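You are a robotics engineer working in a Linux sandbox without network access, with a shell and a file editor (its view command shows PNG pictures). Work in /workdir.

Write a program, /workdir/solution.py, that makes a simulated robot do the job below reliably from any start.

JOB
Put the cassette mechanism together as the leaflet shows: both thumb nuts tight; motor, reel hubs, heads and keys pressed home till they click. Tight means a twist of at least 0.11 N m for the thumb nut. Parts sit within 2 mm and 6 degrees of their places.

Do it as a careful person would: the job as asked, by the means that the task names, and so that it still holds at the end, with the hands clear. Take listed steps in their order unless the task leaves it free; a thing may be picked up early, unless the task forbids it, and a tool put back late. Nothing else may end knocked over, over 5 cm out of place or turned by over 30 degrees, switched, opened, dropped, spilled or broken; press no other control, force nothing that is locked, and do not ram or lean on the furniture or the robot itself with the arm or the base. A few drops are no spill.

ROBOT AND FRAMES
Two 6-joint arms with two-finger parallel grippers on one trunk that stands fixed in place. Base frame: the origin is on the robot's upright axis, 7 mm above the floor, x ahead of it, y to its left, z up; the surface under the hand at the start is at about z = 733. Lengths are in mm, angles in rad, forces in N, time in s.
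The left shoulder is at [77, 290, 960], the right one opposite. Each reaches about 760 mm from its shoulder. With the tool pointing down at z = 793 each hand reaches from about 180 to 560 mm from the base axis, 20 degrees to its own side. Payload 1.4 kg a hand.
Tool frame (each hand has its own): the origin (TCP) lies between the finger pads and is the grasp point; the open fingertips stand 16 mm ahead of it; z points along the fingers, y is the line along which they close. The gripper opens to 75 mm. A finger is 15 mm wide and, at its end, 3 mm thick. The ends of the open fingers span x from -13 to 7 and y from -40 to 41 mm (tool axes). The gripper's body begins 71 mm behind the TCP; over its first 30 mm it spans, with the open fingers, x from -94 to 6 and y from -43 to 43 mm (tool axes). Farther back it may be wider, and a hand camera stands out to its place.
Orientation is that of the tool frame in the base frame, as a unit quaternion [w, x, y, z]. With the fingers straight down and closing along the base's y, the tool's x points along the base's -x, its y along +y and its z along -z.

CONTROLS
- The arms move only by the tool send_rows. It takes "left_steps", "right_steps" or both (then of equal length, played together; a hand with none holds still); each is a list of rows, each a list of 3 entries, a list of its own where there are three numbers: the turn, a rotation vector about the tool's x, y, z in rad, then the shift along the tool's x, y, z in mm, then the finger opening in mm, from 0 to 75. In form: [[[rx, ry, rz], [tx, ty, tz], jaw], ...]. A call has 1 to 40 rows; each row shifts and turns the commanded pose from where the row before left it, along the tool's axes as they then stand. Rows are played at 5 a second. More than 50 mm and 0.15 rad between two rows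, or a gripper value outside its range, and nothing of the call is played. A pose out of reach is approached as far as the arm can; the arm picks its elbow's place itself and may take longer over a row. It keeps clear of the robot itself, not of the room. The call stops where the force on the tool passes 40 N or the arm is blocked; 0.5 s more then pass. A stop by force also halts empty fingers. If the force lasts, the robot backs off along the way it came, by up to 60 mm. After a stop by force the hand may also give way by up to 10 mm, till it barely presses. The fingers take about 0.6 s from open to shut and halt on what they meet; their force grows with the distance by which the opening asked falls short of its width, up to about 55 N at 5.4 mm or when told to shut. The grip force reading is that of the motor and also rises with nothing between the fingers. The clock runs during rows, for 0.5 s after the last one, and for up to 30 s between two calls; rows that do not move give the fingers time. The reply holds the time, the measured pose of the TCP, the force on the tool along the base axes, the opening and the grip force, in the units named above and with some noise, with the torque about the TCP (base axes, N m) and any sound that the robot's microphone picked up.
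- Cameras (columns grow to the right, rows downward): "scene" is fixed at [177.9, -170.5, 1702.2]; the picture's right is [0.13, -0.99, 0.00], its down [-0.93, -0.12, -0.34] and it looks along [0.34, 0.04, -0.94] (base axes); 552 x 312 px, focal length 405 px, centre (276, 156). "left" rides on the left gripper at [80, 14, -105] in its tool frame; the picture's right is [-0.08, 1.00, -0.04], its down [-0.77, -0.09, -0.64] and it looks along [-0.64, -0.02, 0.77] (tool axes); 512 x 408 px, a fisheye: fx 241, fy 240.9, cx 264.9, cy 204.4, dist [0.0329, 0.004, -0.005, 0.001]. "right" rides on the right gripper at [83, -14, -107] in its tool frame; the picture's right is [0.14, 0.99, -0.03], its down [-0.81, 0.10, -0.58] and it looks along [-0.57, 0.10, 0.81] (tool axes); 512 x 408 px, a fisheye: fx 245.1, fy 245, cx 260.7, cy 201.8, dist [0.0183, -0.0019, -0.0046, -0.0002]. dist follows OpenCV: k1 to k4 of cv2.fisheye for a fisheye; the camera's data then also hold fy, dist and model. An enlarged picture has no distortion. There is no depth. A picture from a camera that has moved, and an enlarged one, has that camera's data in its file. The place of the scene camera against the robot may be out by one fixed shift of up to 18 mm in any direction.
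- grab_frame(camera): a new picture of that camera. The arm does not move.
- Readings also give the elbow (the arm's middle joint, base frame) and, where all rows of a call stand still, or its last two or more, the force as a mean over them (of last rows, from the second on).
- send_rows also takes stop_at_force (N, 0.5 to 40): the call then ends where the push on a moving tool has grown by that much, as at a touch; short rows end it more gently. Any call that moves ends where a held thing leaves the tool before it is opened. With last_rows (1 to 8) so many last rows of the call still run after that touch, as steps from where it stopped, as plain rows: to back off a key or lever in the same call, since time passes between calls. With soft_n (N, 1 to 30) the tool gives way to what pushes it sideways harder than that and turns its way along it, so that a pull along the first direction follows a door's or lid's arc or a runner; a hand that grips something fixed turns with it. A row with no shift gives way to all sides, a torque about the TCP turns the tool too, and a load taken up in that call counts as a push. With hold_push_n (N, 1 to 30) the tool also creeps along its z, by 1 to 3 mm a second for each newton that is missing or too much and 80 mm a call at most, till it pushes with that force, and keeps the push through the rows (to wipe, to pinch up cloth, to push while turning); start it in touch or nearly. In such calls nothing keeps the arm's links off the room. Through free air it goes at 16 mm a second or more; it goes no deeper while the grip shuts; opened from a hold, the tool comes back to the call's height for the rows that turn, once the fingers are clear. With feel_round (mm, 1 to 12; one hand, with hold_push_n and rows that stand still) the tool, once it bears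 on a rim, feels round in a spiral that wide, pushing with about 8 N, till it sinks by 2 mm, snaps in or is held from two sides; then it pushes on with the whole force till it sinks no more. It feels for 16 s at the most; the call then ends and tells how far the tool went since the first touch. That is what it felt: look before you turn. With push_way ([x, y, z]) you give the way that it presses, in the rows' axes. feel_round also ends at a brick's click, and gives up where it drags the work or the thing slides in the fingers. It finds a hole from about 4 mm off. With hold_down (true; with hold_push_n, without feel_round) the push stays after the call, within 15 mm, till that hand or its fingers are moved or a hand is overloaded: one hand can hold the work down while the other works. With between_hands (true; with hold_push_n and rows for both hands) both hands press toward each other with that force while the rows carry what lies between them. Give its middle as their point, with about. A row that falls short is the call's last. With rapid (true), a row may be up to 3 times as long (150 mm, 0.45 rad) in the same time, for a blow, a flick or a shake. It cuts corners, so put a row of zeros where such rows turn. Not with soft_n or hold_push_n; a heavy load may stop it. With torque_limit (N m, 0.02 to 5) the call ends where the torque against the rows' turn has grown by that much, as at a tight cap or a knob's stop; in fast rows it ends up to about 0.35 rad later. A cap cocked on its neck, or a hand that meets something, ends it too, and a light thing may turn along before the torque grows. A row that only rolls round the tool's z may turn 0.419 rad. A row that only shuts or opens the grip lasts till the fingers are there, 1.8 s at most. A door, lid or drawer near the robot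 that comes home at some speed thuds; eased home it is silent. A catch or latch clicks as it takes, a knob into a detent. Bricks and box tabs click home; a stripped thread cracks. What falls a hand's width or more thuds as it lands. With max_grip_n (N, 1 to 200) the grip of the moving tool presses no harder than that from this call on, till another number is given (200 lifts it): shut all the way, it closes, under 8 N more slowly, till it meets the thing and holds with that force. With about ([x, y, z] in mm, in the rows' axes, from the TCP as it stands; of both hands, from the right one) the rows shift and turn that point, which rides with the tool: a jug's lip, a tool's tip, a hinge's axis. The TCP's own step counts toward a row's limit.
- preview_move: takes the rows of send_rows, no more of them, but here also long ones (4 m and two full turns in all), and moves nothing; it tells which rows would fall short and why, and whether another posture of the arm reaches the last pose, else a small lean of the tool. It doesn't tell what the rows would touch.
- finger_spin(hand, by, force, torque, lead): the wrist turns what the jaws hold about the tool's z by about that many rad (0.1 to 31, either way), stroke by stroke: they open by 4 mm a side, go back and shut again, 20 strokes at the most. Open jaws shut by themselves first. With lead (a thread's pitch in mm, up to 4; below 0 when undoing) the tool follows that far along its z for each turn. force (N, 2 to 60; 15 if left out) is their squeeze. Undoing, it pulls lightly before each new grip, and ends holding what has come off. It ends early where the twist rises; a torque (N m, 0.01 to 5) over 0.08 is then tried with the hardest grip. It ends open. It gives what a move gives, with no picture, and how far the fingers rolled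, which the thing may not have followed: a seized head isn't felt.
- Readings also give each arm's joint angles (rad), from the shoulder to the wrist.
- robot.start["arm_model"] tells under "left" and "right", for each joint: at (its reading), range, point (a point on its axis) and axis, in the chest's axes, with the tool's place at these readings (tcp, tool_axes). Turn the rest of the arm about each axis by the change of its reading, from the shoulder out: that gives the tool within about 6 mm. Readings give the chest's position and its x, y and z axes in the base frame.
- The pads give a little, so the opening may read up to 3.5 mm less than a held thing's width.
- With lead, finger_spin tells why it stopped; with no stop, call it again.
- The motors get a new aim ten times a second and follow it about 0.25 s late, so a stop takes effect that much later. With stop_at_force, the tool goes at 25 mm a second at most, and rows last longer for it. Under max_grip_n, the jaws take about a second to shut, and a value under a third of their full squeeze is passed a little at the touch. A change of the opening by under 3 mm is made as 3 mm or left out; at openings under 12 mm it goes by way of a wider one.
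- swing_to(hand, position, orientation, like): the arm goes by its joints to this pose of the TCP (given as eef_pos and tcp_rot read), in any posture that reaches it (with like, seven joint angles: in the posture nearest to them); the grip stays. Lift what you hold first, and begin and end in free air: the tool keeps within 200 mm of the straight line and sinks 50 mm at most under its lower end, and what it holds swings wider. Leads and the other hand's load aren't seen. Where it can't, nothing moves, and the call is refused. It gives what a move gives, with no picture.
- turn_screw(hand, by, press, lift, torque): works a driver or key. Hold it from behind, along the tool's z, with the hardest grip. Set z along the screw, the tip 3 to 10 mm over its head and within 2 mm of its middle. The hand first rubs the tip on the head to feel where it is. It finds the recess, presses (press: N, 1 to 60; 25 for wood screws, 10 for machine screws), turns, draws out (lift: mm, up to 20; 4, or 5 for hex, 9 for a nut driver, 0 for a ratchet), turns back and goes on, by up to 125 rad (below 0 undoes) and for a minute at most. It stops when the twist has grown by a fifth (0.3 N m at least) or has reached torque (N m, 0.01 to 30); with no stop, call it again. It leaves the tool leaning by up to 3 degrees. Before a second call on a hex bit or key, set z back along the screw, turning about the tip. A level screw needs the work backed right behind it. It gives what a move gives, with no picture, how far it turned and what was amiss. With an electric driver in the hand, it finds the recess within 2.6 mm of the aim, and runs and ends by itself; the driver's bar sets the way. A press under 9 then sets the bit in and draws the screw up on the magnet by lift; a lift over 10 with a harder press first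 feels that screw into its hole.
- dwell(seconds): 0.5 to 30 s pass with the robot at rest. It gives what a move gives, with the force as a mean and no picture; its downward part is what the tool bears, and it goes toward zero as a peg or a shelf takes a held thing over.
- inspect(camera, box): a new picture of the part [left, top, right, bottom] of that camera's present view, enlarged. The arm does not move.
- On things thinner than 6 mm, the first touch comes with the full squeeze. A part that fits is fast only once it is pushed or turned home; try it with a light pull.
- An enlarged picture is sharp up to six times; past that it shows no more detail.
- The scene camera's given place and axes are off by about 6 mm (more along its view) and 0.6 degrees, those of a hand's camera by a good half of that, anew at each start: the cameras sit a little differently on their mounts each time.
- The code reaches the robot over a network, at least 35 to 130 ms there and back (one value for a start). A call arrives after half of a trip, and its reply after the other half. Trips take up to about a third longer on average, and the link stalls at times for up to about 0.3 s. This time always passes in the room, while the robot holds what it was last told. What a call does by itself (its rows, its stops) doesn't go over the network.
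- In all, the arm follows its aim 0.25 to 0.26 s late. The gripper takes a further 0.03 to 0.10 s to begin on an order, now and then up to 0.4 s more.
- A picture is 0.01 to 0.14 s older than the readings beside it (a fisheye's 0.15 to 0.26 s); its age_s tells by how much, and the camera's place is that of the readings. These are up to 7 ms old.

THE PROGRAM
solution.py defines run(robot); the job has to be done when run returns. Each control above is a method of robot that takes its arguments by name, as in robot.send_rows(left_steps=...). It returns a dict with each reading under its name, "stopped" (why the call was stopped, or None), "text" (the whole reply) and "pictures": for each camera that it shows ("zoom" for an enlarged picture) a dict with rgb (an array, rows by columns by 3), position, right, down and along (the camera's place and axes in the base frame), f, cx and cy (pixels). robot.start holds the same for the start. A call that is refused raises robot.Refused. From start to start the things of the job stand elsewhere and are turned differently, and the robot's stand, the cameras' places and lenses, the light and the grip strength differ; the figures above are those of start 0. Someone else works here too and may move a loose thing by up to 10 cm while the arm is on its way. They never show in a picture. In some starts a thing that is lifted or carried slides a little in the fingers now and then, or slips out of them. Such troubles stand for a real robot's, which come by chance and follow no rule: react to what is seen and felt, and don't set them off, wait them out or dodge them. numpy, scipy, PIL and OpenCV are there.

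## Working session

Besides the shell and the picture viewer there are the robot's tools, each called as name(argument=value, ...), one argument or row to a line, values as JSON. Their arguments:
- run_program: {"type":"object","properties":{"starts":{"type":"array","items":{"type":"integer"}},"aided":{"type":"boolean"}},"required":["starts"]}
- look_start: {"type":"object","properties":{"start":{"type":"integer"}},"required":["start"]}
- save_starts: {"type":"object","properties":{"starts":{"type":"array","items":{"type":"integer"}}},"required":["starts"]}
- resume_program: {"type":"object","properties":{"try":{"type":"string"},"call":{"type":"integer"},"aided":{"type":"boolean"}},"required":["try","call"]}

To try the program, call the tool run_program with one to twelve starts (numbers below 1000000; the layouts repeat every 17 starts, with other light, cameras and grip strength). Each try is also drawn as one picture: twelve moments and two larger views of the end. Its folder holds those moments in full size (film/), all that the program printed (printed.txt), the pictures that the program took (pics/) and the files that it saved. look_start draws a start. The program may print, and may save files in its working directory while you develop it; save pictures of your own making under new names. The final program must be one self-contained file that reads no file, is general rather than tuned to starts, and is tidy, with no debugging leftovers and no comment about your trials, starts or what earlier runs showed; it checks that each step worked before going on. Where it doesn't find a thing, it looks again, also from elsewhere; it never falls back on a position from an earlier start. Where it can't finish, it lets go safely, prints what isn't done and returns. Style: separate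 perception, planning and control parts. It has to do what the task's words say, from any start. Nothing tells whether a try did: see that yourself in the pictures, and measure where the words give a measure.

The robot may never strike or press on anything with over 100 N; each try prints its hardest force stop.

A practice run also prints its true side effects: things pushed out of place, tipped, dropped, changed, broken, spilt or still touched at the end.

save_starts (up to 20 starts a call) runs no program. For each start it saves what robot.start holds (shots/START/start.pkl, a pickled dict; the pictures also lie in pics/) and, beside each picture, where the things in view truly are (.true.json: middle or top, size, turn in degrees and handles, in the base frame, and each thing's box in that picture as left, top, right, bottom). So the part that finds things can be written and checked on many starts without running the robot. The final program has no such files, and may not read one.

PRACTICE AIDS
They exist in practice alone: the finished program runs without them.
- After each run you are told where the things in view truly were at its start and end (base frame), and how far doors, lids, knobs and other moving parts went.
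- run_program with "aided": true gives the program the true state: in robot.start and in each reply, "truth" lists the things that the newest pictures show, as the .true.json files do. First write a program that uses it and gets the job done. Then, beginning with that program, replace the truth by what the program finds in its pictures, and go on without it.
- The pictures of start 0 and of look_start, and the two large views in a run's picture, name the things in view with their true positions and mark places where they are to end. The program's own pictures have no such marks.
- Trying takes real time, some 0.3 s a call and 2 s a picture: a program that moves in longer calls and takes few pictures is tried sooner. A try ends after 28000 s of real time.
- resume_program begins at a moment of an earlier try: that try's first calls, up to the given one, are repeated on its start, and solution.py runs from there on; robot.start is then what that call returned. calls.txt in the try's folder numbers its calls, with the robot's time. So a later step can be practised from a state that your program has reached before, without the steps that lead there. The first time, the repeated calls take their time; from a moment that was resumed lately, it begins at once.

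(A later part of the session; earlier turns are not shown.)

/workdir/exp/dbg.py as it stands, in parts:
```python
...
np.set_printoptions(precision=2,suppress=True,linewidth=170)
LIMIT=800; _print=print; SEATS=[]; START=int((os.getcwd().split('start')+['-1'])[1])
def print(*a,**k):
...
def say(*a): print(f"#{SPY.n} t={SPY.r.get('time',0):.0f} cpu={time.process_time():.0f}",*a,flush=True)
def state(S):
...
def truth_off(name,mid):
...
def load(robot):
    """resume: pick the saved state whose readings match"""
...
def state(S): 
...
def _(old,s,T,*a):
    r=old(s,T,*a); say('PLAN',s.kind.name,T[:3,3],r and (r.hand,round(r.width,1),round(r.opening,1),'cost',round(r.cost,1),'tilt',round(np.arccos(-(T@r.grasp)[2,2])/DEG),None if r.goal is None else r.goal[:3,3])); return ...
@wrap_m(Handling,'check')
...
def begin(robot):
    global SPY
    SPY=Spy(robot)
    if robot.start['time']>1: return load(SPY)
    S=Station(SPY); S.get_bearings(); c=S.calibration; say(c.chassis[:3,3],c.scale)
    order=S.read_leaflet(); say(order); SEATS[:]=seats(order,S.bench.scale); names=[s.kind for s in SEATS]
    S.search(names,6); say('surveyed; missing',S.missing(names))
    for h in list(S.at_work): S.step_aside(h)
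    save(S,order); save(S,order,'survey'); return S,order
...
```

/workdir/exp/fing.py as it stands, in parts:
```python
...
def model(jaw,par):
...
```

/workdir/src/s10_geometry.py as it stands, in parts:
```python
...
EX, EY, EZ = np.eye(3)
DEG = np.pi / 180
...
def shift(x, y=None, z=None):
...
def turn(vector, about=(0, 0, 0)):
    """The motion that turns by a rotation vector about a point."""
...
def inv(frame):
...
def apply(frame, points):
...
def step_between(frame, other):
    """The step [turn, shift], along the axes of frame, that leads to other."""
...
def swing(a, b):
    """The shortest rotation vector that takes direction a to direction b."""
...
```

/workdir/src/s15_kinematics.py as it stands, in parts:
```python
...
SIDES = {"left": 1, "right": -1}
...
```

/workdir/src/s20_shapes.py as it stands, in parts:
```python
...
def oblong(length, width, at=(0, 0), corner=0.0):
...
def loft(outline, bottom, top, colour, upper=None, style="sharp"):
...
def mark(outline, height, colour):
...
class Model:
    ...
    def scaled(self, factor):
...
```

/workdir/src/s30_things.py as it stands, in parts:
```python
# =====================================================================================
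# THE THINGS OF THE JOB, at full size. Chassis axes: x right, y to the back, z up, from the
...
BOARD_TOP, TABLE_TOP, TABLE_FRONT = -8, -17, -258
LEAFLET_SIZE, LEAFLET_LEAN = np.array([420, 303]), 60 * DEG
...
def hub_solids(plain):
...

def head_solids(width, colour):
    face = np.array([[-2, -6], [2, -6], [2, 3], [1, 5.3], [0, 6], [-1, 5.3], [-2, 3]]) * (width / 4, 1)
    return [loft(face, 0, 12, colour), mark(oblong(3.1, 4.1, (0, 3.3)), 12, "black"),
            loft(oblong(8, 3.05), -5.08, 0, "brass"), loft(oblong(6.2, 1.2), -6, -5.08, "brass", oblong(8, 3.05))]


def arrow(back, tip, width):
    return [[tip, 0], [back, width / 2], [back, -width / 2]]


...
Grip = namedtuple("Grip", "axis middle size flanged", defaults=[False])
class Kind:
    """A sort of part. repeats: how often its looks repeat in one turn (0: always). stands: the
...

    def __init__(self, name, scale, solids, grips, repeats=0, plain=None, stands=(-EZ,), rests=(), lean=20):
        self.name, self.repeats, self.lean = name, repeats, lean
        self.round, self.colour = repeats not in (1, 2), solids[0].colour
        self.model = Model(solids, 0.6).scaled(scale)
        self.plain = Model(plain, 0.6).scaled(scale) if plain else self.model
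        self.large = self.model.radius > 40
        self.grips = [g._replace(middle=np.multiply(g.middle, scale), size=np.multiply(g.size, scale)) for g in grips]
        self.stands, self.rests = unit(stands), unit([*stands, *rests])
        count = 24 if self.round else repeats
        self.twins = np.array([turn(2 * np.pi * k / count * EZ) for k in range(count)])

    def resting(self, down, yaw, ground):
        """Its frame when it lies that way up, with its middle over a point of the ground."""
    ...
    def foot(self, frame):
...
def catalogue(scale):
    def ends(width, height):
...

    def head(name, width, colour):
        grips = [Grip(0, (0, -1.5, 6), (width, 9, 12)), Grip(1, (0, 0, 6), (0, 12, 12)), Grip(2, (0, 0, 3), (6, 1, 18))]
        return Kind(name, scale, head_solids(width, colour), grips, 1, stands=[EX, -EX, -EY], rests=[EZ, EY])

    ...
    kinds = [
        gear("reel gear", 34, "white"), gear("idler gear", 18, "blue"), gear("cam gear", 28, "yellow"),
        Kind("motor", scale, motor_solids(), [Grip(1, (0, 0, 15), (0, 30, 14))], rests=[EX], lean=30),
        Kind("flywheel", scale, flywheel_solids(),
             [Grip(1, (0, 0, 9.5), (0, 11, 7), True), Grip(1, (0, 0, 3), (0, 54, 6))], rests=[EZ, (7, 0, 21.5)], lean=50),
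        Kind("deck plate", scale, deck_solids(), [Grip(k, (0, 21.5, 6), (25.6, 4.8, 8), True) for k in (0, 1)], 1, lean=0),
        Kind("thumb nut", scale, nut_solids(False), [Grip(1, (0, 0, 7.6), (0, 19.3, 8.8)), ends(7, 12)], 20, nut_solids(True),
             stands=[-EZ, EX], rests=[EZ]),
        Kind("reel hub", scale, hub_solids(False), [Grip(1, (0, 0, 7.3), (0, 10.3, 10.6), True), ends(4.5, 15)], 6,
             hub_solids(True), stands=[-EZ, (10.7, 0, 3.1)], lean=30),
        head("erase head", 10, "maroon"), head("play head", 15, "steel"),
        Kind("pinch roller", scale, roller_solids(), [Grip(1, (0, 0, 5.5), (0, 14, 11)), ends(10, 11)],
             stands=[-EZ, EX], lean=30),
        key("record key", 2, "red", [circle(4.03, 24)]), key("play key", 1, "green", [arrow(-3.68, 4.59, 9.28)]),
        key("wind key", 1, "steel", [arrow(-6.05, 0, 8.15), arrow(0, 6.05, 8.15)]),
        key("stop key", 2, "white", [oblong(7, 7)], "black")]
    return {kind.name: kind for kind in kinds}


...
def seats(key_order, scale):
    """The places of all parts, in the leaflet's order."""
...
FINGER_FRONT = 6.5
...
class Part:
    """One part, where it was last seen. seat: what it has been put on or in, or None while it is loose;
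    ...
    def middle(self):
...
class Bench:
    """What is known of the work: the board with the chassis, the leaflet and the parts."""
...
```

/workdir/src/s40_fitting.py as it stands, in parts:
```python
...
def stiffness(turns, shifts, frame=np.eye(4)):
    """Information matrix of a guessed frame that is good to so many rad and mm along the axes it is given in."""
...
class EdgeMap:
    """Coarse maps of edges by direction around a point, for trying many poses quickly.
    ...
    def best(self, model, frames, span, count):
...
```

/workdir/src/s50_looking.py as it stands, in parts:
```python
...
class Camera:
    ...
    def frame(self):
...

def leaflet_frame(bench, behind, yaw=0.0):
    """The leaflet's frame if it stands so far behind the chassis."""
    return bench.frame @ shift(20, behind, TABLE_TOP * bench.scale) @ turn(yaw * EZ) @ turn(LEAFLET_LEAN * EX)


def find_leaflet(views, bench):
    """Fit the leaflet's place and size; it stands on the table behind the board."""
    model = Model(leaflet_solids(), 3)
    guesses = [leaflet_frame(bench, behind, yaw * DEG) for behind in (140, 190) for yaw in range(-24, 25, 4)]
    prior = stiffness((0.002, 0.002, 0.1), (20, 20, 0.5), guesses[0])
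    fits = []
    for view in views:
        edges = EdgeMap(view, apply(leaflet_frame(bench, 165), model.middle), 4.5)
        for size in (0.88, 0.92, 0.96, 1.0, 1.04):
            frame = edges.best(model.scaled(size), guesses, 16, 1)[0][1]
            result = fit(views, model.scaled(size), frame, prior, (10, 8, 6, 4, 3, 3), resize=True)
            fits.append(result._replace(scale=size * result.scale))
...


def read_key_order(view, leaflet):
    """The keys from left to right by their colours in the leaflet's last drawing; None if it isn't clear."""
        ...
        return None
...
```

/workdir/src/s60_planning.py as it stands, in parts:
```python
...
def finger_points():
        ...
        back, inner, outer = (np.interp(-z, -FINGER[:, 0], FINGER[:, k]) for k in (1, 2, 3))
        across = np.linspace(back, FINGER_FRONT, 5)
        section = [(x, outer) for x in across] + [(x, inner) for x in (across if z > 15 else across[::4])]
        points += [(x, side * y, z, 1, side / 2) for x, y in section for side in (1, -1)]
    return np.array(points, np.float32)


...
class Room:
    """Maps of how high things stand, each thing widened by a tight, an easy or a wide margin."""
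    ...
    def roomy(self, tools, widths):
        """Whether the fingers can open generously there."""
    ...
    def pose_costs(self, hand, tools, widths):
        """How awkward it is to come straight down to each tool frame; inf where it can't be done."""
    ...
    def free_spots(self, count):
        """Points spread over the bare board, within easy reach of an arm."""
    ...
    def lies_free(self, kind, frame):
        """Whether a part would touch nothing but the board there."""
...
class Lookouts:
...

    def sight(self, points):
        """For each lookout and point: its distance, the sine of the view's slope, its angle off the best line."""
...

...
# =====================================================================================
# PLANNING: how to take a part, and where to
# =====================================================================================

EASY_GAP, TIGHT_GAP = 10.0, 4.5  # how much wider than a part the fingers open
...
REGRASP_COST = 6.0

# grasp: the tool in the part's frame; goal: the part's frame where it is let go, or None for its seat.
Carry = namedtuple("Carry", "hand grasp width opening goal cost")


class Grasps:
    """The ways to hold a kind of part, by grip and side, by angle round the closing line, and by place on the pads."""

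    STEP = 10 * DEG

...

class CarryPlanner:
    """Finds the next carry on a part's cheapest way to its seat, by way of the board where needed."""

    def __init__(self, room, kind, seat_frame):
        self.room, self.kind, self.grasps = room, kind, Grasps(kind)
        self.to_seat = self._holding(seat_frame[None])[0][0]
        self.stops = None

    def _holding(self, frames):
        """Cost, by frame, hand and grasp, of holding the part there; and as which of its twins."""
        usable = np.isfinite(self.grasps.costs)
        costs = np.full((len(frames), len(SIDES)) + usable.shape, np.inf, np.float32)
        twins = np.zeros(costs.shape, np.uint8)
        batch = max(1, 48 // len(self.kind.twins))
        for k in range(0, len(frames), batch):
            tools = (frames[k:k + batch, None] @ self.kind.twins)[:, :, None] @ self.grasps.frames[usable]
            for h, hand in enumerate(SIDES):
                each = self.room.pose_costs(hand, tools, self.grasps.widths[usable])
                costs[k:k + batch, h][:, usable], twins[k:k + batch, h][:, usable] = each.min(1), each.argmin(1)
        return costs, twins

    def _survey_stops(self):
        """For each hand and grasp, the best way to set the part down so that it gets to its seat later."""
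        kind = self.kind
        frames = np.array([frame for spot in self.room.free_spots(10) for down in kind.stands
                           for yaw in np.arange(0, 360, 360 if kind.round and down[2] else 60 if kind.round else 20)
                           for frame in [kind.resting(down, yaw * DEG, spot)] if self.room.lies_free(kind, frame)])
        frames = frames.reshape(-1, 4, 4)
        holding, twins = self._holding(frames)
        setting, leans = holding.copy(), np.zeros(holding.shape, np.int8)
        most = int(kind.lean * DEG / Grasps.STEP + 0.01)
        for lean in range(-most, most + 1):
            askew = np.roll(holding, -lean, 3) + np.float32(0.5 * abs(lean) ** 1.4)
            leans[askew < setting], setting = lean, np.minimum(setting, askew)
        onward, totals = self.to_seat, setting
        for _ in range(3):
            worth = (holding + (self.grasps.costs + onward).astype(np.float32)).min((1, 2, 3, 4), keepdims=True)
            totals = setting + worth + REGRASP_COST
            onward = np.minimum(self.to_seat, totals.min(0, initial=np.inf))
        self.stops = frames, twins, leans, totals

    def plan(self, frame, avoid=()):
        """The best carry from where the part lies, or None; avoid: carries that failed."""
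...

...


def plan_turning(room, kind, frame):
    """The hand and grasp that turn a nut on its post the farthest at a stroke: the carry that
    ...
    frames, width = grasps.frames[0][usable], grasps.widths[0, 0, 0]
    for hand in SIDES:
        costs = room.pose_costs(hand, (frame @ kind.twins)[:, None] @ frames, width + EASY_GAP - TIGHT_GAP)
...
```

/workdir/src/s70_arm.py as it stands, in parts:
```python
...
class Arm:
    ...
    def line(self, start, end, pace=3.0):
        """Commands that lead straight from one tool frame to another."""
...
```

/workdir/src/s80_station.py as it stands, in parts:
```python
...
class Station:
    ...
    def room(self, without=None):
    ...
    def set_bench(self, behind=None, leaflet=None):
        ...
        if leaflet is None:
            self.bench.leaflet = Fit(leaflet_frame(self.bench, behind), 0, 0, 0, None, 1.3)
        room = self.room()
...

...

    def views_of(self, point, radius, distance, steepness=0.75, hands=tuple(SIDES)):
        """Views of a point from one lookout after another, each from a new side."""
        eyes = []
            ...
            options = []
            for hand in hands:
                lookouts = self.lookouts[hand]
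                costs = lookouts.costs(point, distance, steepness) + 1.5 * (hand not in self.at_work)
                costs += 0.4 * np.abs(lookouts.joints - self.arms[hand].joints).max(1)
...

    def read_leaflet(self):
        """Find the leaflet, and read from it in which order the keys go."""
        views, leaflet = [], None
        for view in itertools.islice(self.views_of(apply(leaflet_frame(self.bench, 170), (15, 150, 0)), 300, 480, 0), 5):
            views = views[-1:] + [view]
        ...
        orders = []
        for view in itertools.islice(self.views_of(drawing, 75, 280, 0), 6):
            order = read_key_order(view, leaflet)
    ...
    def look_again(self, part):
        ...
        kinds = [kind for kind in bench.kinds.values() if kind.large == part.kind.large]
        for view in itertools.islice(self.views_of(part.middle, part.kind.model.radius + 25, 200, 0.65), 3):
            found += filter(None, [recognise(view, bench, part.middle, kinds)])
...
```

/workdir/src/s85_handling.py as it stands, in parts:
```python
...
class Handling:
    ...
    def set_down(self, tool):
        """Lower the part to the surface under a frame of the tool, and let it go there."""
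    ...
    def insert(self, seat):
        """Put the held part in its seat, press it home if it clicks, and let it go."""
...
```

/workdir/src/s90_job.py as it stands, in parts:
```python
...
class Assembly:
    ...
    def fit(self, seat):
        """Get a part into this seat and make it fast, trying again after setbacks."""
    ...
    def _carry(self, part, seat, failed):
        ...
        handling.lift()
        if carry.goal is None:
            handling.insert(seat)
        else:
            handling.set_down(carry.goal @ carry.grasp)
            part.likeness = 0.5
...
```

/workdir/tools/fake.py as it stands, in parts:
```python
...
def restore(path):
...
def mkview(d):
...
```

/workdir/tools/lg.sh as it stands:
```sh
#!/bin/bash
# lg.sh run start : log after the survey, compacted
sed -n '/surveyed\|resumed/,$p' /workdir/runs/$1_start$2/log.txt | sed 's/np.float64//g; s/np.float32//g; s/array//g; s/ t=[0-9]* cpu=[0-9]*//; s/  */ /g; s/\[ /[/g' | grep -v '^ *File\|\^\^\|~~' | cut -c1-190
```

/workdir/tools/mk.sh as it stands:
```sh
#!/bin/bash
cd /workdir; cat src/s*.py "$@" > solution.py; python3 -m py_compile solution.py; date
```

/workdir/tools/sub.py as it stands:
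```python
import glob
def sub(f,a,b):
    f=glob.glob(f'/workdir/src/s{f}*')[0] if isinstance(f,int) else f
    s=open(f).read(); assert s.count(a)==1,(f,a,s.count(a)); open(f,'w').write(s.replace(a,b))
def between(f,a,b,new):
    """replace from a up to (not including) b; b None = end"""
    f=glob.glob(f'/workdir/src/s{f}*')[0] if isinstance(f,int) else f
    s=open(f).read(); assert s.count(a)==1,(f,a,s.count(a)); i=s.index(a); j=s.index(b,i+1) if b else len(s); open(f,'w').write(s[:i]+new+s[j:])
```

View /tmp/m.png

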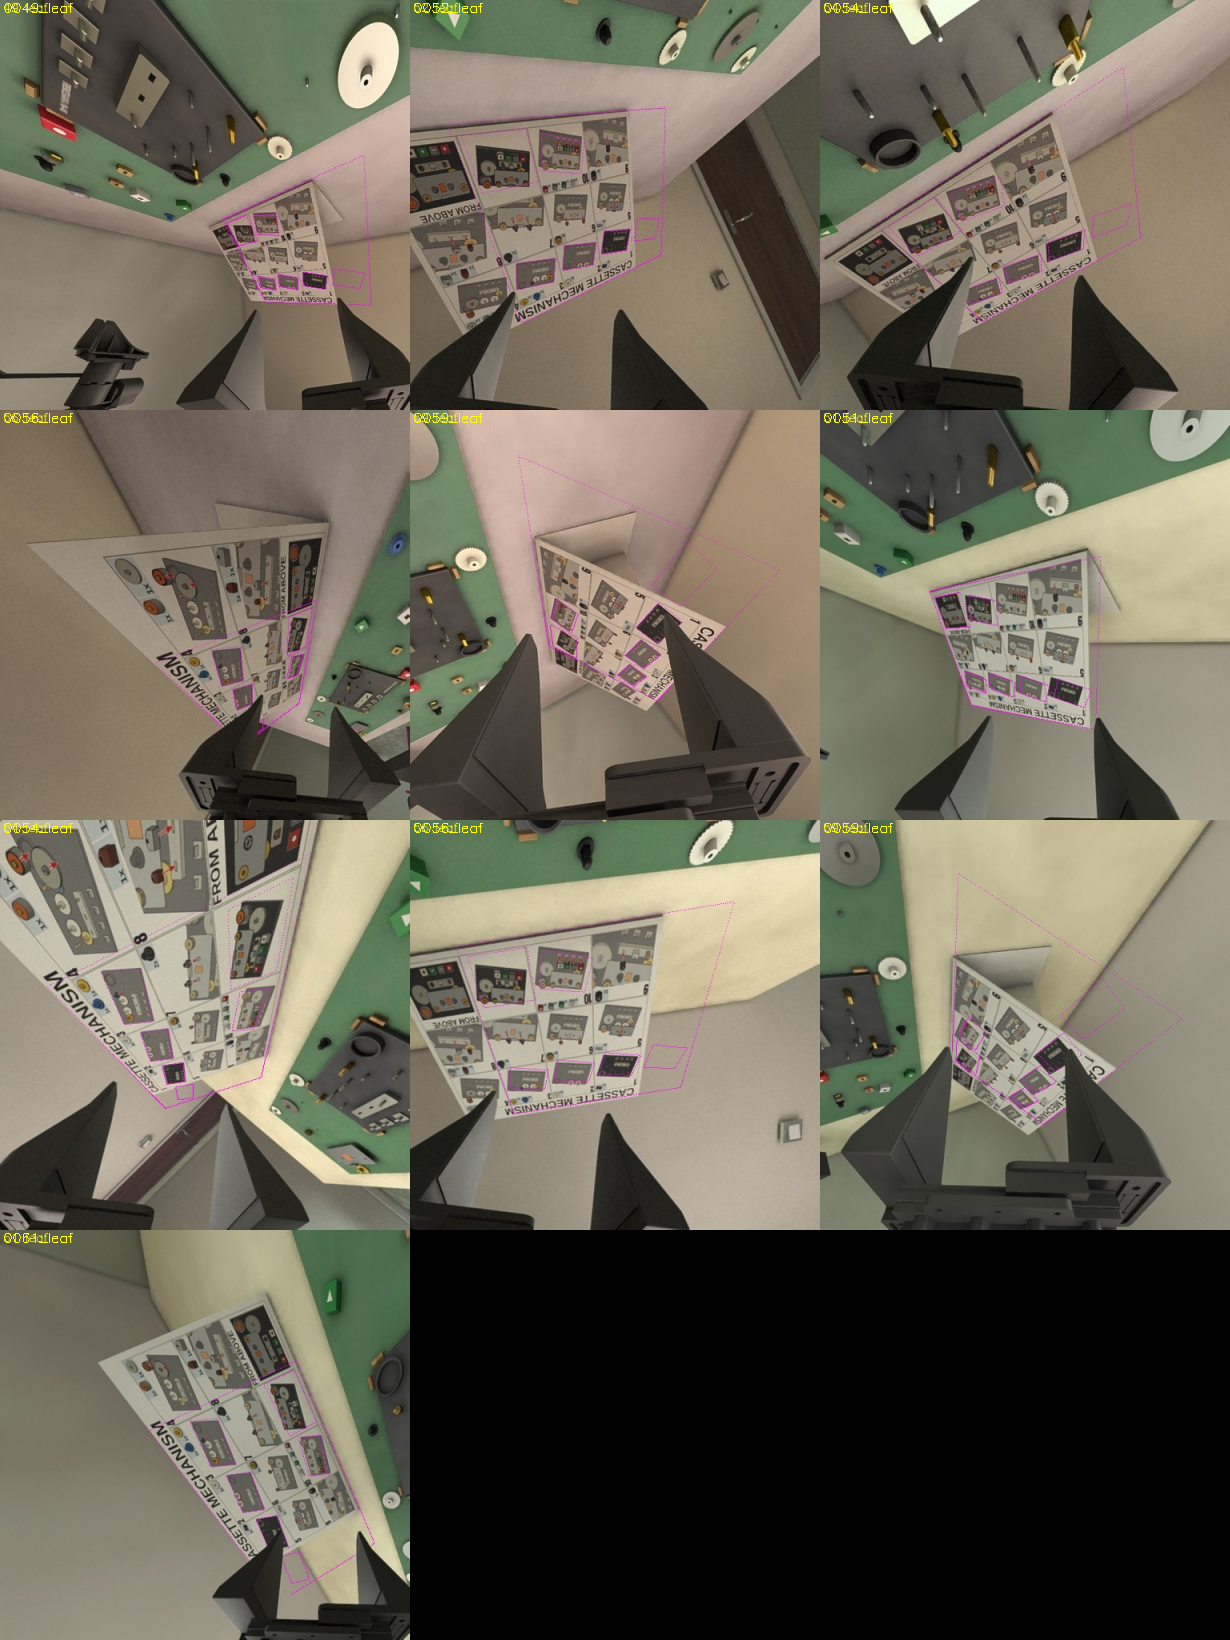

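```bash
cd /workdir && cat > /tmp/t1.py <<'E'
exec(open('/workdir/tools/fake.py').read())
for f in sorted(glob.glob('runs/0*/state.pkl')):
    try: c,b,d=restore(f)
    except Exception as e: print(f,e); continue
    print(f, step_between(b.frame,b.leaflet.frame@turn(-60*DEG*EX))/[DEG,DEG,DEG,1,1,1], round(b.leaflet.scale,3), round(b.leaflet.support,2), round(b.leaflet.count), round(b.scale,3), len(b.parts), sum(p.sure for p in b.parts))
E
python3 /tmp/t1.py
```

```text
runs/015_start0/state.pkl [  0.06   0.11  -9.53  70.39 167.99 -15.86] 0.956 0.82 288 0.934 26 13
runs/015_start15/state.pkl [  0.04  -0.13  -2.48  38.32 143.54 -16.24] 0.938 0.82 278 0.954 23 17
runs/015_start16/state.pkl [  0.    -0.    -2.4    6.36 174.87 -16.67] 0.991 0.84 311 0.981 27 17
runs/015_start3/state.pkl [  0.08   0.14   0.98 -28.21 148.17 -15.79] 0.969 0.81 273 0.93 20 18
runs/015_start6/state.pkl [ -0.03   0.13  -0.46 -92.25 147.68 -16.36] 0.94 0.79 222 0.965 28 13
runs/015_start9/state.pkl [  0.04  -0.15  -0.85   6.04 160.57 -16.  ] 0.981 0.75 230 0.941 33 18
runs/016_start12/state.pkl [  0.03  -0.04  12.78  31.47 180.37 -15.73] 0.999 0.82 242 0.925 19 17
runs/016_start4/state.pkl [ -0.03   0.04  -0.01 -73.09 147.02 -16.8 ] 0.998 0.83 258 0.989 19 18
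runs/016_start8/state.pkl [  0.06  -0.09  10.43  73.08 170.48 -16.54] 0.97 0.57 363 0.99 19 17
runs/019_start12/state.pkl [  0.03  -0.02  12.72  30.43 179.06 -15.73] 0.994 0.83 240 0.925 18 18
runs/019_start4/state.pkl [ -0.03   0.04   0.08 -73.65 146.42 -16.8 ] 0.997 0.84 258 0.989 20 18
runs/019_start8/state.pkl [  0.19   0.06  10.92  69.01 173.86 -15.11] 0.967 0.68 391 0.993 18 18
runs/022_start1/state.pkl [  0.07  -0.1    9.37  79.46 181.55 -15.32] 0.939 0.74 457 0.94 19 18
runs/022_start10/state.pkl [  0.08   0.05   2.65  95.37 159.26 -15.97] 1.0 0.58 437 0.971 16 16
runs/022_start11/state.pkl [ -0.01  -0.    10.88 -36.44 167.85 -15.98] 0.956 0.79 495 0.934 17 17
runs/022_start13/state.pkl [ -0.05  -0.14  -4.26 -16.25 141.24 -16.01] 0.956 0.79 285 0.943 18 17
runs/022_start2/state.pkl [  0.11  -0.34  -1.34  91.05 150.65 -14.89] 0.936 0.74 539 0.936 16 15
runs/022_start5/state.pkl [  0.01   0.06  -2.31  22.44 182.13 -16.71] 0.932 0.81 244 0.983 18 18
runs/022_start7/state.pkl [  0.    -0.04   1.73  11.76 144.04 -15.94] 0.935 0.81 277 0.938 18 18
```

```bash
cd /workdir && cat > /tmp/ed.py <<'E'
import sys; sys.path.insert(0,'/workdir/tools')
from sub import *
# leaflet
between(50,'def leaflet_frame','def find_leaflet','''def leaflet_frame(bench, behind, aside=0.0, yaw=0.0):
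    """The leaflet's frame if it stands so far behind the chassis."""
    return bench.frame @ shift(20 + aside, behind, TABLE_TOP * bench.scale) @ turn(yaw * EZ) @ turn(LEAFLET_LEAN * EX)


''')
between(50,'    guesses = [leaflet_frame(bench, behind, yaw','def read_key_order','''    prior = stiffness((0.002, 0.002, 0.1), (20, 20, 0.5), leaflet_frame(bench, 165))
    fits = []
    for view, aside in itertools.product(views, (-90, 0, 90)):
        edges = EdgeMap(view, apply(leaflet_frame(bench, 165, aside), model.middle), 4.5)
        guesses = [leaflet_frame(bench, behind, aside, yaw * DEG) for behind in (140, 190) for yaw in range(-24, 25, 4)]
        for size in (0.88, 0.92, 0.96, 1.0, 1.04):
            frame = edges.best(model.scaled(size), guesses, 13, 1)[0][1]
            result = fit(views, model.scaled(size), frame, prior, (10, 8, 6, 4, 3, 3), resize=True)
            fits.append(result._replace(scale=size * result.scale))
    return max(fits, key=lambda result: result.count)


''')
between(60,'    def sight(self, points):','# ====================================================================================='+'\n# PLANNING: how','''    def sight(self, points, normal=EZ):
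        """For each lookout and point of a surface: its distance, the sine of the view's slope, its angle off the best line."""
        rays = np.reshape(points, (1, -1, 3)) - self.cameras[:, None, :3, 3]
        distance = np.linalg.norm(rays, axis=2)
        along = (rays * (self.cameras[:, None, :3, :3] @ self.BEST_SIGHT)).sum(2) / distance
        return distance, -rays @ normal / distance, np.arccos(np.clip(along, -1, 1))

    def costs(self, point, distance, steepness, normal=EZ):
        """How poorly each lookout shows a point from about that far, and at least that steeply."""
        away, slope, off = (column[:, 0] for column in self.sight(point, normal))
        return (np.log(away / distance) / 0.25) ** 2 + (off / 0.3) ** 4 + (np.maximum(steepness - slope, 0) / 0.12) ** 2


''')
sub(80,'def views_of(self, point, radius, distance, steepness=0.75, hands=tuple(SIDES)):','def views_of(self, point, radius, distance, normal=EZ):')
sub(80,'''Views of a point from one''','''Views of a point of a surface from one''')
sub(80,'for hand in hands:','for hand in SIDES:')
sub(80,'lookouts.costs(point, distance, steepness) + 1.5','lookouts.costs(point, distance, 0.65, normal) + 1.5')
sub(80,'''        views, leaflet = [], None
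        for view in itertools.islice(self.views_of(apply(leaflet_frame(self.bench, 170), (15, 150, 0)), 300, 480, 0), 5):''','''        views, guess = [], leaflet_frame(self.bench, 170)
        for view in itertools.islice(self.views_of(apply(guess, (0, 150, 0)), 330, 480, guess[:3, 2]), 8):''')
sub(80,'self.views_of(drawing, 75, 280, 0), 6)','self.views_of(drawing, 75, 280, leaflet.frame[:3, 2]), 8)')
sub(80,'part.kind.model.radius + 25, 200, 0.65), 3)','part.kind.model.radius + 25, 200), 3)')
sub(80,'None, 1.3)','None, 1.55)')
E
python3 /tmp/ed.py && cat > /tmp/t1.py <<'E'
exec(open('/workdir/tools/fake.py').read())
for r in (14,31):
    views=[]
    for f in sorted(glob.glob(f'runs/027_start{r}/dump/*leaf.pkl')):
        d=pickle.load(open(f,'rb')); b=Bench(d['frame'],d['scale']); views=views[-1:]+[mkview(d['view'])]; t=time.time()
        q=find_leaflet(views,b); print(r,round(q.support,2),round(q.count),round(q.scale,3),step_between(b.frame,q.frame)/[DEG,DEG,DEG,1,1,1],round(time.time()-t,1))
E
python3 /tmp/t1.py
```

```text
14 0.89 154 0.97 [ 60.     0.71   1.22 122.45 165.47 -16.7 ] 0.7
14 0.79 386 0.969 [ 60.07   1.16   2.12 119.9  161.26 -16.14] 1.8
14 0.78 466 0.967 [ 60.09   1.07   2.14 120.56 161.09 -15.86] 1.4
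14 0.65 386 0.975 [ 60.01   1.02   2.06 121.48 163.19 -16.7 ] 1.4
14 0.76 396 0.974 [ 60.17   1.35   2.3  119.36 161.61 -15.96] 1.7
31 0.79 192 0.956 [ 60.02   1.04   1.58 128.06 166.59 -16.64] 0.6
31 0.66 388 0.974 [ 60.06   0.79   1.47 116.82 160.96 -16.56] 1.7
31 0.65 424 0.97 [ 60.19   0.1    0.52 117.2  160.99 -15.76] 1.8
31 0.67 346 0.973 [ 60.05   0.52   1.01 118.87 164.07 -16.39] 1.8
31 0.83 453 0.967 [ 60.13   0.88   1.58 122.72 163.73 -15.88] 1.7
```

```bash
cd /workdir && cat > /tmp/ed.py <<'E'
import sys; sys.path.insert(0,'/workdir/tools')
from sub import *
sub(60,'''        across = np.linspace(back, FINGER_FRONT, 5)
''','''        across = np.linspace(back, FINGER_FRONT + 0.5, 5)
''')
sub(60,'''        points += [(x, side * y, z, 1, side / 2) for x, y in section for side in (1, -1)]
    return np.array(points, np.float32)''','''        points += [(x, y, z) for x, y in section]
    points += [(x, y, np.interp(x, (-95, -55), (-52, -38))) for x in np.linspace(-95, -62, 5) for y in (0, 12, 24)]  # their roots
    return np.array([(x, side * y, z, 1, side / 2) for x, y, z in points for side in (1, -1)], np.float32)''')
sub(60,'STEP = 10 * DEG','STEP = 7.5 * DEG')
sub(30,'''        Kind("reel hub", scale, hub_solids(False), [Grip(1, (0, 0, 7.3), (0, 10.3, 10.6), True), ends(4.5, 15)], 6,
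             hub_solids(True), stands''','''        Kind("reel hub", scale, hub_solids(False),
             [Grip(1, (0, 0, 7.3), (0, 10.3, 10.6), True), Grip(1, (0, 0, 1), (0, 17, 2)), ends(4.5, 15)], 6,
             hub_solids(True), stands''')
between(30,'def head_solids','def arrow','''def head_solids(width, gap, colour):
    face = np.array([[-2, -6], [2, -6], [2, 3], [1, 5.3], [0, 6.05], [-1, 5.3], [-2, 3]]) * (width / 4, 1)
    return [loft(face, 0, 12, colour), mark(oblong(gap, 4.05, (0, 3.35)), 12, "black"),
            loft(oblong(8, 3.05), -5.08, 0, "brass"), loft(oblong(6.2, 1.2), -6, -5.08, "brass", oblong(8, 3.05))]


''')
sub(30,'def head(name, width, colour):','def head(name, width, *looks):')
sub(30,'head_solids(width, colour), grips','head_solids(width, *looks), grips')
sub(30,'head("erase head", 10, "maroon"), head("play head", 15, "steel")','head("erase head", 10.15, 9.4, "maroon"), head("play head", 15, 3.1, "steel")')
E
python3 /tmp/ed.py; cat > tools/plan_all.py <<'E'
exec(open('/workdir/tools/fake.py').read())
import resource
def latest(k): return sorted(glob.glob(f'/workdir/runs/0*_start{k}/state.pkl'))[-1]
for k in sys.argv[1:]:
    c,b,d=restore(latest(k)); b.parts=[p for p in b.parts if p.sure]; out=[]; t00=time.time()
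    for s in seats(d['order'],b.scale):
        ps=[p for p in b.parts if p.kind.name==s.kind and not p.seat]; txt=s.kind.split()[0][:5]+s.kind.split()[-1][0]+':'
        if not ps: ps=[Part(b.kinds[s.kind],None,1)]; b.parts+=ps; txt+='?'
        else:
            p=ps[0]; t0=time.time()
            for n in range(5):
                r=CarryPlanner(Room(b,c,p),p.kind,b.frame@shift(s.place+2*('head' in s.kind)*EZ)).plan(p.frame)
                if r is None: txt+='NONE'+str(p.middle.round()); break
                T=p.frame@r.grasp; txt+=f"{r.hand[0]}{r.cost:.0f}@{np.arccos(-T[2,2])/DEG*(1 if T[2,0]<0 else -1):.0f} "
                if r.goal is None: break
                down=max(p.kind.rests,key=lambda dn:-r.goal[2,:3]@dn); p.frame=r.goal
                f=turn(swing(p.frame[:3,:3]@down,-EZ),p.middle)@p.frame; p.frame=shift(0,0,b.board_top-p.kind.foot(f))@f
            if time.time()-t0>3: txt+=f'({time.time()-t0:.0f}s)'
            if n==0 and r and r.cost<7: txt=''
        ps[0].frame=b.frame@shift(s.place); ps[0].seat=s; out.append(txt)
    print(k,' | '.join(filter(None,out)),f'[{time.time()-t00:.0f}s {resource.getrusage(0).ru_maxrss//1024}MB]',flush=True)
E
(python3 tools/plan_all.py 0 1 2 3 4 5 6 7 > /tmp/a.txt &  python3 tools/plan_all.py 8 9 10 11 12 13 15 16 > /tmp/b.txt; wait); cat /tmp/a.txt /tmp/b.txt
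```

```text
0 motorm:? | deckp:? | reelh:NONE[ 660. -119.  736.] | reelh:? | eraseh:? | playh:? [1s 163MB]
1 deckp:r10@15 r2@8  | eraseh:r15@1 r8@-38 (8s) | playh:l18@-23 l6@-37 (15s) [24s 657MB]
2 reelh:? | eraseh:r15@0 r8@-38 (9s) | playh:? | recork:? [11s 657MB]
3 eraseh:r17@-22 r8@-38 (9s) | playh:r18@-30 l6@-37 (14s) | pinchr:NONE[ 176. -142.  735.](6s) | windk:r8@-0 r1@0 (6s) [37s 675MB]
4 eraseh:r15@0 r7@-38 (9s) | playh:r28@23 l18@-23 r6@-37 (28s) [39s 675MB]
5 eraseh:r17@8 r8@-38 (10s) | playh:r17@-31 r6@-37 (15s) | playk:l8@1 l1@-0 (6s) [32s 675MB]
6 motorm:? | reelh:? | reelh:? | eraseh:? | playh:? [1s 675MB]
7 deckp:r10@15 r2@8  | eraseh:r15@0 r8@-37 (9s) | playh:r19@45 r6@-37 (14s) [24s 675MB]
8 flywhf:l18@38 r3@7  | eraseh:r15@0 r8@-38 (9s) | playh:r17@45 r6@-37 (15s) [25s 661MB]
9 camg:NONE[462. 280. 754.] | motorm:? | reelh:? | playh:r17@-30 r6@-37 (15s) [17s 663MB]
10 eraseh:r15@1 r8@-37 (9s) | playh:? | stopk:? | windk:r9@8 l1@-0 (6s) [16s 663MB]
11 reelh:? | eraseh:r16@-16 r8@-37 (9s) | playh:NONE[ 520. -272.  739.](13s) [22s 669MB]
12 eraseh:r16@-0 r9@-38 (8s) | playh:r18@-38 r6@-37 (13s) [22s 669MB]
13 camg:? | eraseh:r15@1 r8@-38 (9s) | playh:r21@-23 r6@-37 (13s) | playk:r8@0 r1@0 (6s) [29s 669MB]
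15 deckp:l10@-1 r2@15  | reelh:? | eraseh:r15@1 r8@-37 (9s) | playh:r29@31 r18@53 r6@-37 (28s) [39s 675MB]
16 reelh:r7@53  | reelh:? | eraseh:r37@38 r22@-22 l8@-37 (18s) | playh:r18@45 l6@-37 (15s) | pinchr:NONE[694.  42. 735.](6s) | playk:NONE[748. -79. 746.](6s) | recork:r11@45 l1@7 (11s) [58s 675MB]
```

```bash
cd /workdir && cat > /tmp/ed.py <<'E'
import sys; sys.path.insert(0,'/workdir/tools')
from sub import *
between(60,'class CarryPlanner:','def plan_turning','''class CarryPlanner:
    """Finds the next carry on a part's cheapest way to its seat, by way of stops on the board where needed."""

    def __init__(self, room, kind, seat_frame):
        self.room, self.kind, self.grasps = room, kind, Grasps(kind)
        self.to_seat = self._holding(seat_frame)[0]

    def _holding(self, frame):
        """Cost, by hand and grasp, of holding the part there; and as which of its twins."""
        usable = np.isfinite(self.grasps.costs)
        costs = np.full((len(SIDES),) + usable.shape, np.inf, np.float32)
        twins = np.zeros(costs.shape, np.uint8)
        tools = (frame @ self.kind.twins)[:, None] @ self.grasps.frames[usable]
        for h, hand in enumerate(SIDES):
            each = self.room.pose_costs(hand, tools, self.grasps.widths[usable])
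            costs[h, usable], twins[h, usable] = each.min(0), each.argmin(0)
        return costs, twins

    def _setting(self, holding):
        """Cost, by hand and grasp, of letting the part go there, if need be askew; and by how many steps askew."""
        most = int(self.kind.lean * DEG / Grasps.STEP + 0.01)
        options = [np.roll(holding, -lean, 2) + np.float32(0.35 * abs(lean) ** 1.4) for lean in range(-most, most + 1)]
        return np.min(options, 0), np.argmin(options, 0) - most

    def _by_stops(self):
        """For each hand and grasp, the cost of getting to the seat by way of stops, and the first of these."""
        kind, stops = self.kind, []
        for spot, down in itertools.product(self.room.free_spots(9), kind.stands):
            for yaw in np.arange(0, 360, 360 if kind.round and abs(down[2]) == 1 else 45 if kind.round else 20):
                frame = kind.resting(down, yaw * DEG, spot)
                if self.room.lies_free(kind, frame):
                    holding = self._holding(frame)[0]
                    stops.append((frame, finite(holding + self.grasps.costs), finite(self._setting(holding)[0])))
        totals, firsts = np.full(self.to_seat.size, np.inf), np.zeros((self.to_seat.size, 4, 4))
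        for _ in range(3):
            onward = np.minimum(self.to_seat.ravel(), totals)
            for frame, (taken, taking), (left, leaving) in stops:
                costs = leaving + REGRASP_COST + (taking + onward[taken]).min(initial=np.inf)
                better = costs < totals[left]
                totals[left[better]], firsts[left[better]] = costs[better], frame
        return totals.reshape(self.to_seat.shape), firsts.reshape(self.to_seat.shape + (4, 4))

    def plan(self, frame, avoid=()):
        """The best carry from where the part lies, or None; avoid: carries that failed."""
        taking, twins = self._holding(frame)
        grasps = self.kind.twins[twins] @ self.grasps.frames
        taking = taking + self.grasps.costs
        for carry in avoid:
            h = list(SIDES).index(carry.hand)
            taking[h] += 2 * (np.abs((grasps[h] - carry.grasp)[..., :3, :3]).max((-1, -2)) < 0.3)
        totals = direct = taking + self.to_seat
        if direct.min() > taking.min() + 1.5 * REGRASP_COST:
            by_stops, stops = self._by_stops()
            totals = np.minimum(direct, taking + by_stops)
        best = np.unravel_index(totals.argmin(), totals.shape)
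        if not np.isfinite(totals[best]):
            return None
        width = self.grasps.widths[best[1:]]
        gap = EASY_GAP if self.room.roomy((frame @ grasps[best])[None], width)[0] else TIGHT_GAP
        release = None if direct[best] <= totals[best] else self._release(stops[best], *best)
        return Carry(list(SIDES)[best[0]], grasps[best], width, width + gap, release, totals[best])

    def _release(self, stop, hand, grip, angle, place):
        """The tool's frame where a part held like this is let go for a stop."""
        holding, twins = self._holding(stop)
        angle = (angle + self._setting(holding)[1][hand, grip, angle, place]) % holding.shape[2]
        return stop @ self.kind.twins[twins[hand, grip, angle, place]] @ self.grasps.frames[grip, angle, place]


''')
sub(60,'''# grasp: the tool in the part's frame; goal: the part's frame where it is let go, or None for its seat.
Carry = namedtuple("Carry", "hand grasp width opening goal cost")
''','''# grasp: the tool in the part's frame; release: the tool's frame where it lets go, or None for the seat.
Carry = namedtuple("Carry", "hand grasp width opening release cost")


def finite(costs):
    """The flat indices and the values of the finite costs."""
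    where = np.flatnonzero(np.isfinite(costs)).astype(np.int32)
    return where, costs.ravel()[where].astype(np.float32)
''')
sub(90,'carry.goal is None','carry.release is None')
sub(90,'handling.set_down(carry.goal @ carry.grasp)','handling.set_down(carry.release)')
sub('/workdir/exp/dbg.py','None if r.goal is None else r.goal[:3,3]','None if r.release is None else (r.release[:3,3].round(),round(np.arccos(-r.release[2,2])/DEG))')
sub('/workdir/exp/dbg.py',"round(np.arccos(-(T@r.grasp)[2,2])/DEG)","round(np.arccos(-(T@r.grasp)[2,2])/DEG*(1 if (T@r.grasp)[2,0]<0 else -1))")
sub('/workdir/tools/plan_all.py','if r.goal is None: break','if r.release is None: break\n                goal=r.release@inv(r.grasp)')
sub('/workdir/tools/plan_all.py','-r.goal[2,:3]@dn); p.frame=r.goal','-goal[2,:3]@dn); p.frame=goal')
sub(30,'rests=(), lean=20','rests=(), lean=23')
E
python3 /tmp/ed.py; python3 tools/plan_all.py 1 4 8; tools/lg.sh 022 10 | sed -n 1,75p
```

```text
1 deckp:r10@15 r2@8  | eraseh:r15@1 r8@-38 (7s) | playh:l18@-23 l6@-37 (11s) [20s 182MB]
4 eraseh:r15@0 r7@-38 (8s) | playh:r27@30 r7@53 (11s) [20s 187MB]
8 flywhf:l17@38 r3@7  | eraseh:r15@0 r8@-38 (8s) | playh:r17@45 r6@-37 (10s) [21s 187MB]
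#98 surveyed; missing Counter({'play head': 1, 'stop key': 1})
#99 ===== 11 erase head
#101 spot [501. -212. 755.] erase head 0.74 up [1. -0. 0.01] (([0.89, -1.99, 1.52]), 90)
#101 PLAN erase head [500.43 -212.4 754.48] ('right', (11.7), (21.7), 'cost', (12.5), 'tilt', 1, ([496.51, -309.12, 753.39]))
#104 lying 0.8 [1.2 1.4 0.5] [-0. 0. -0.]
#105 desc [0.8 0.5 -0.9] Fz 0.6
#106 lying 0.8 [-0.5 -0.3 0.2] [0. 0. 0.]
#107 desc [-0.2 0. 0.9] Fz 1.2
#108 lying 0.8 [-0.1 -0.5 -0.4] [-0. 0. 0.]
#109 fingers 0 -> 10.2 [-0.1 0.1 -0.4]
#114 sink [-0. 0. -5.6] F [0.1 0.3 3.6]
#116 fingers 16.7 -> 16.2 [0.2 -0. 0.5]
#119 spot [497. -314. 753.] erase head 0.71 up [1. 0.01 -0. ] (([0.5 , -0.25, 1.84]), 90)
#119 PLAN erase head [495.02 -310.37 754.84] ('right', (11.7), (21.7), 'cost', (4.5), 'tilt', 40, None)
#122 lying 0.83 [-0.4 -0. 0.3] [-0. -0. -1.]
#123 desc [0.1 0.1 1.6] Fz 0.9
#124 desc [-0.2 0.5 0.2] Fz 1.2
#125 lying 0.81 [0.7 -0.1 0.3] [-0. 0. -0.]
#126 fingers 0 -> 10.2 [-0.2 0.1 0.1]
#128 held 0.89 [-0.3 -0.1 0.6] [-0. -0. -0.]
#132 seat 0.68 ch [-0.9 -0. 0.2] OFF [-0.47 1.64 13.71] [-0.1 0.6 -0.1]
#133 desc [0.1 -0.1 0.8] Fz 1.3
#134 sink [-0.2 0.7 -1.3] F [-1.6 -2.1 2.7]
#135 wiggle [0.6 -2.3 -1.8] F [-5. -2.6 3.9]
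#137 seat 0.66 ch [1.6 0.6 -1.5] OFF [-0.31 0.13 4.98] [-0.1 0.5 -0.2]
#138 desc [-0.4 0.5 1.4] Fz 3.2
#139 desc [-0.1 -0.3 1.3] Fz 2.5
#140 sink [-0.2 1.6 -1.2] F [-0.9 -1. 3.5]
#141 wiggle [1.3 -2.7 -1.6] F [-0.1 -0.2 2.5]
#142 held 0.72 [0.1 -0. -0.5] [0. -1. -0.]
#143 seat 0.65 ch [1.1 1. 0.4] OFF [0.45 0.13 4.24] [-0.2 1.9 0. ]
#144 push 10.0 tool [462.81 20.88 780.86] F [-0.8 1.4 6.7]
#145 push 14.0 tool [461.52 19.98 779. ] F [-0.3 0.8 10.8]
 #146 REPLY None ['heard: snap']
#149 fingers 16.7 -> 17.2 [0.2 0.5 0.5]
#151 lying 0.54 [0.2 -0.8 -1. ] [-0. 0. -1.]
#152 seat 0.73 ch [-1. -0.1 1.9] OFF [1.22 -0.05 0.23] [0.5 1.5 0.1]
#152 CHECK proud -0.17 fast True truth [[464.0, 35.0, 767.0]]
#152 ===== 12 play head
#154 tile 26
#156 tile 11
#157 spot [577. -44. 752.]
#158 spot [272. 75. 752.]
#160 tile 8
#161 spot [496. -389. 752.]
#162 spot [624. -338. 752.]
#164 tile 38
#167 tile 54
#168 spot [478. 331. 752.]
#169 spot [365. 170. 752.]
#171 tile 11
#172 spot [483. 334. 752.]
#173 spot [437. 306. 752.]
#174 spot [551. 199. 752.]
#175 spot [591. 281. 752.] motor 0.52 up [0.04 0.02 1. ] (([-1.26, 1.53, 2.51]), 0)
#176 spot [411. 345. 752.]
#177 spot [504. 226. 752.]
#179 tile 5
#181 tile 9
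#182 spot [545. 193. 752.]
#183 spot [575. 217. 752.]
#184 spot [592. 285. 752.]
#185 spot [650. 310. 752.]
#186 spot [644. 294. 752.] motor 0.93 up [0. 0. 1.] (([0.92, 0.53, 1.28]), 0)
#188 tile 25
#189 spot [568. -61. 752.] stop key 0.75 up [0. -0.01 1. ] None
#190 spot [371. 167. 752.]
#192 tile 22
#193 spot [515. 89. 752.] cam gear 0.72 up [0. 0. 1.] (([-0.2 , -0.27, 2.92]), 0)
#194 spot [660. 72. 752.]
#195 spot [589. 275. 752.]
#196 spot [439. 297. 752.]
#198 tile 10
#199 spot [395. -368. 752.] pinch roller 0.69 up [0.01 0.02 1. ] (([-2.19, 2.46, 7.09]), 0)
#200 spot [405. -227. 752.] thumb nut 0.58 up [-0. -0. 1.] (([-0.51, -3.15, 0.09]), 0)
```

```bash
cd /workdir && sed -i 's/S.search(names,6)/S.search(names,16)/; s/^LIMIT=800/LIMIT=5000/' exp/dbg.py && cat > exp/e15.py <<'E'
def run(robot):
    S,order=begin(robot)
    for p in S.bench.parts: say(p.kind.name,round(p.likeness,2),p.middle,truth_off(p.kind.name,p.middle))
E
tools/mk.sh exp/dbg.py exp/e15.py; df -h /workdir | tail -1; du -sh runs
```

```text
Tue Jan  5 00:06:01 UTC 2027
/dev/vda        252G  4.1G   78G   5% /
2.0G	runs
```

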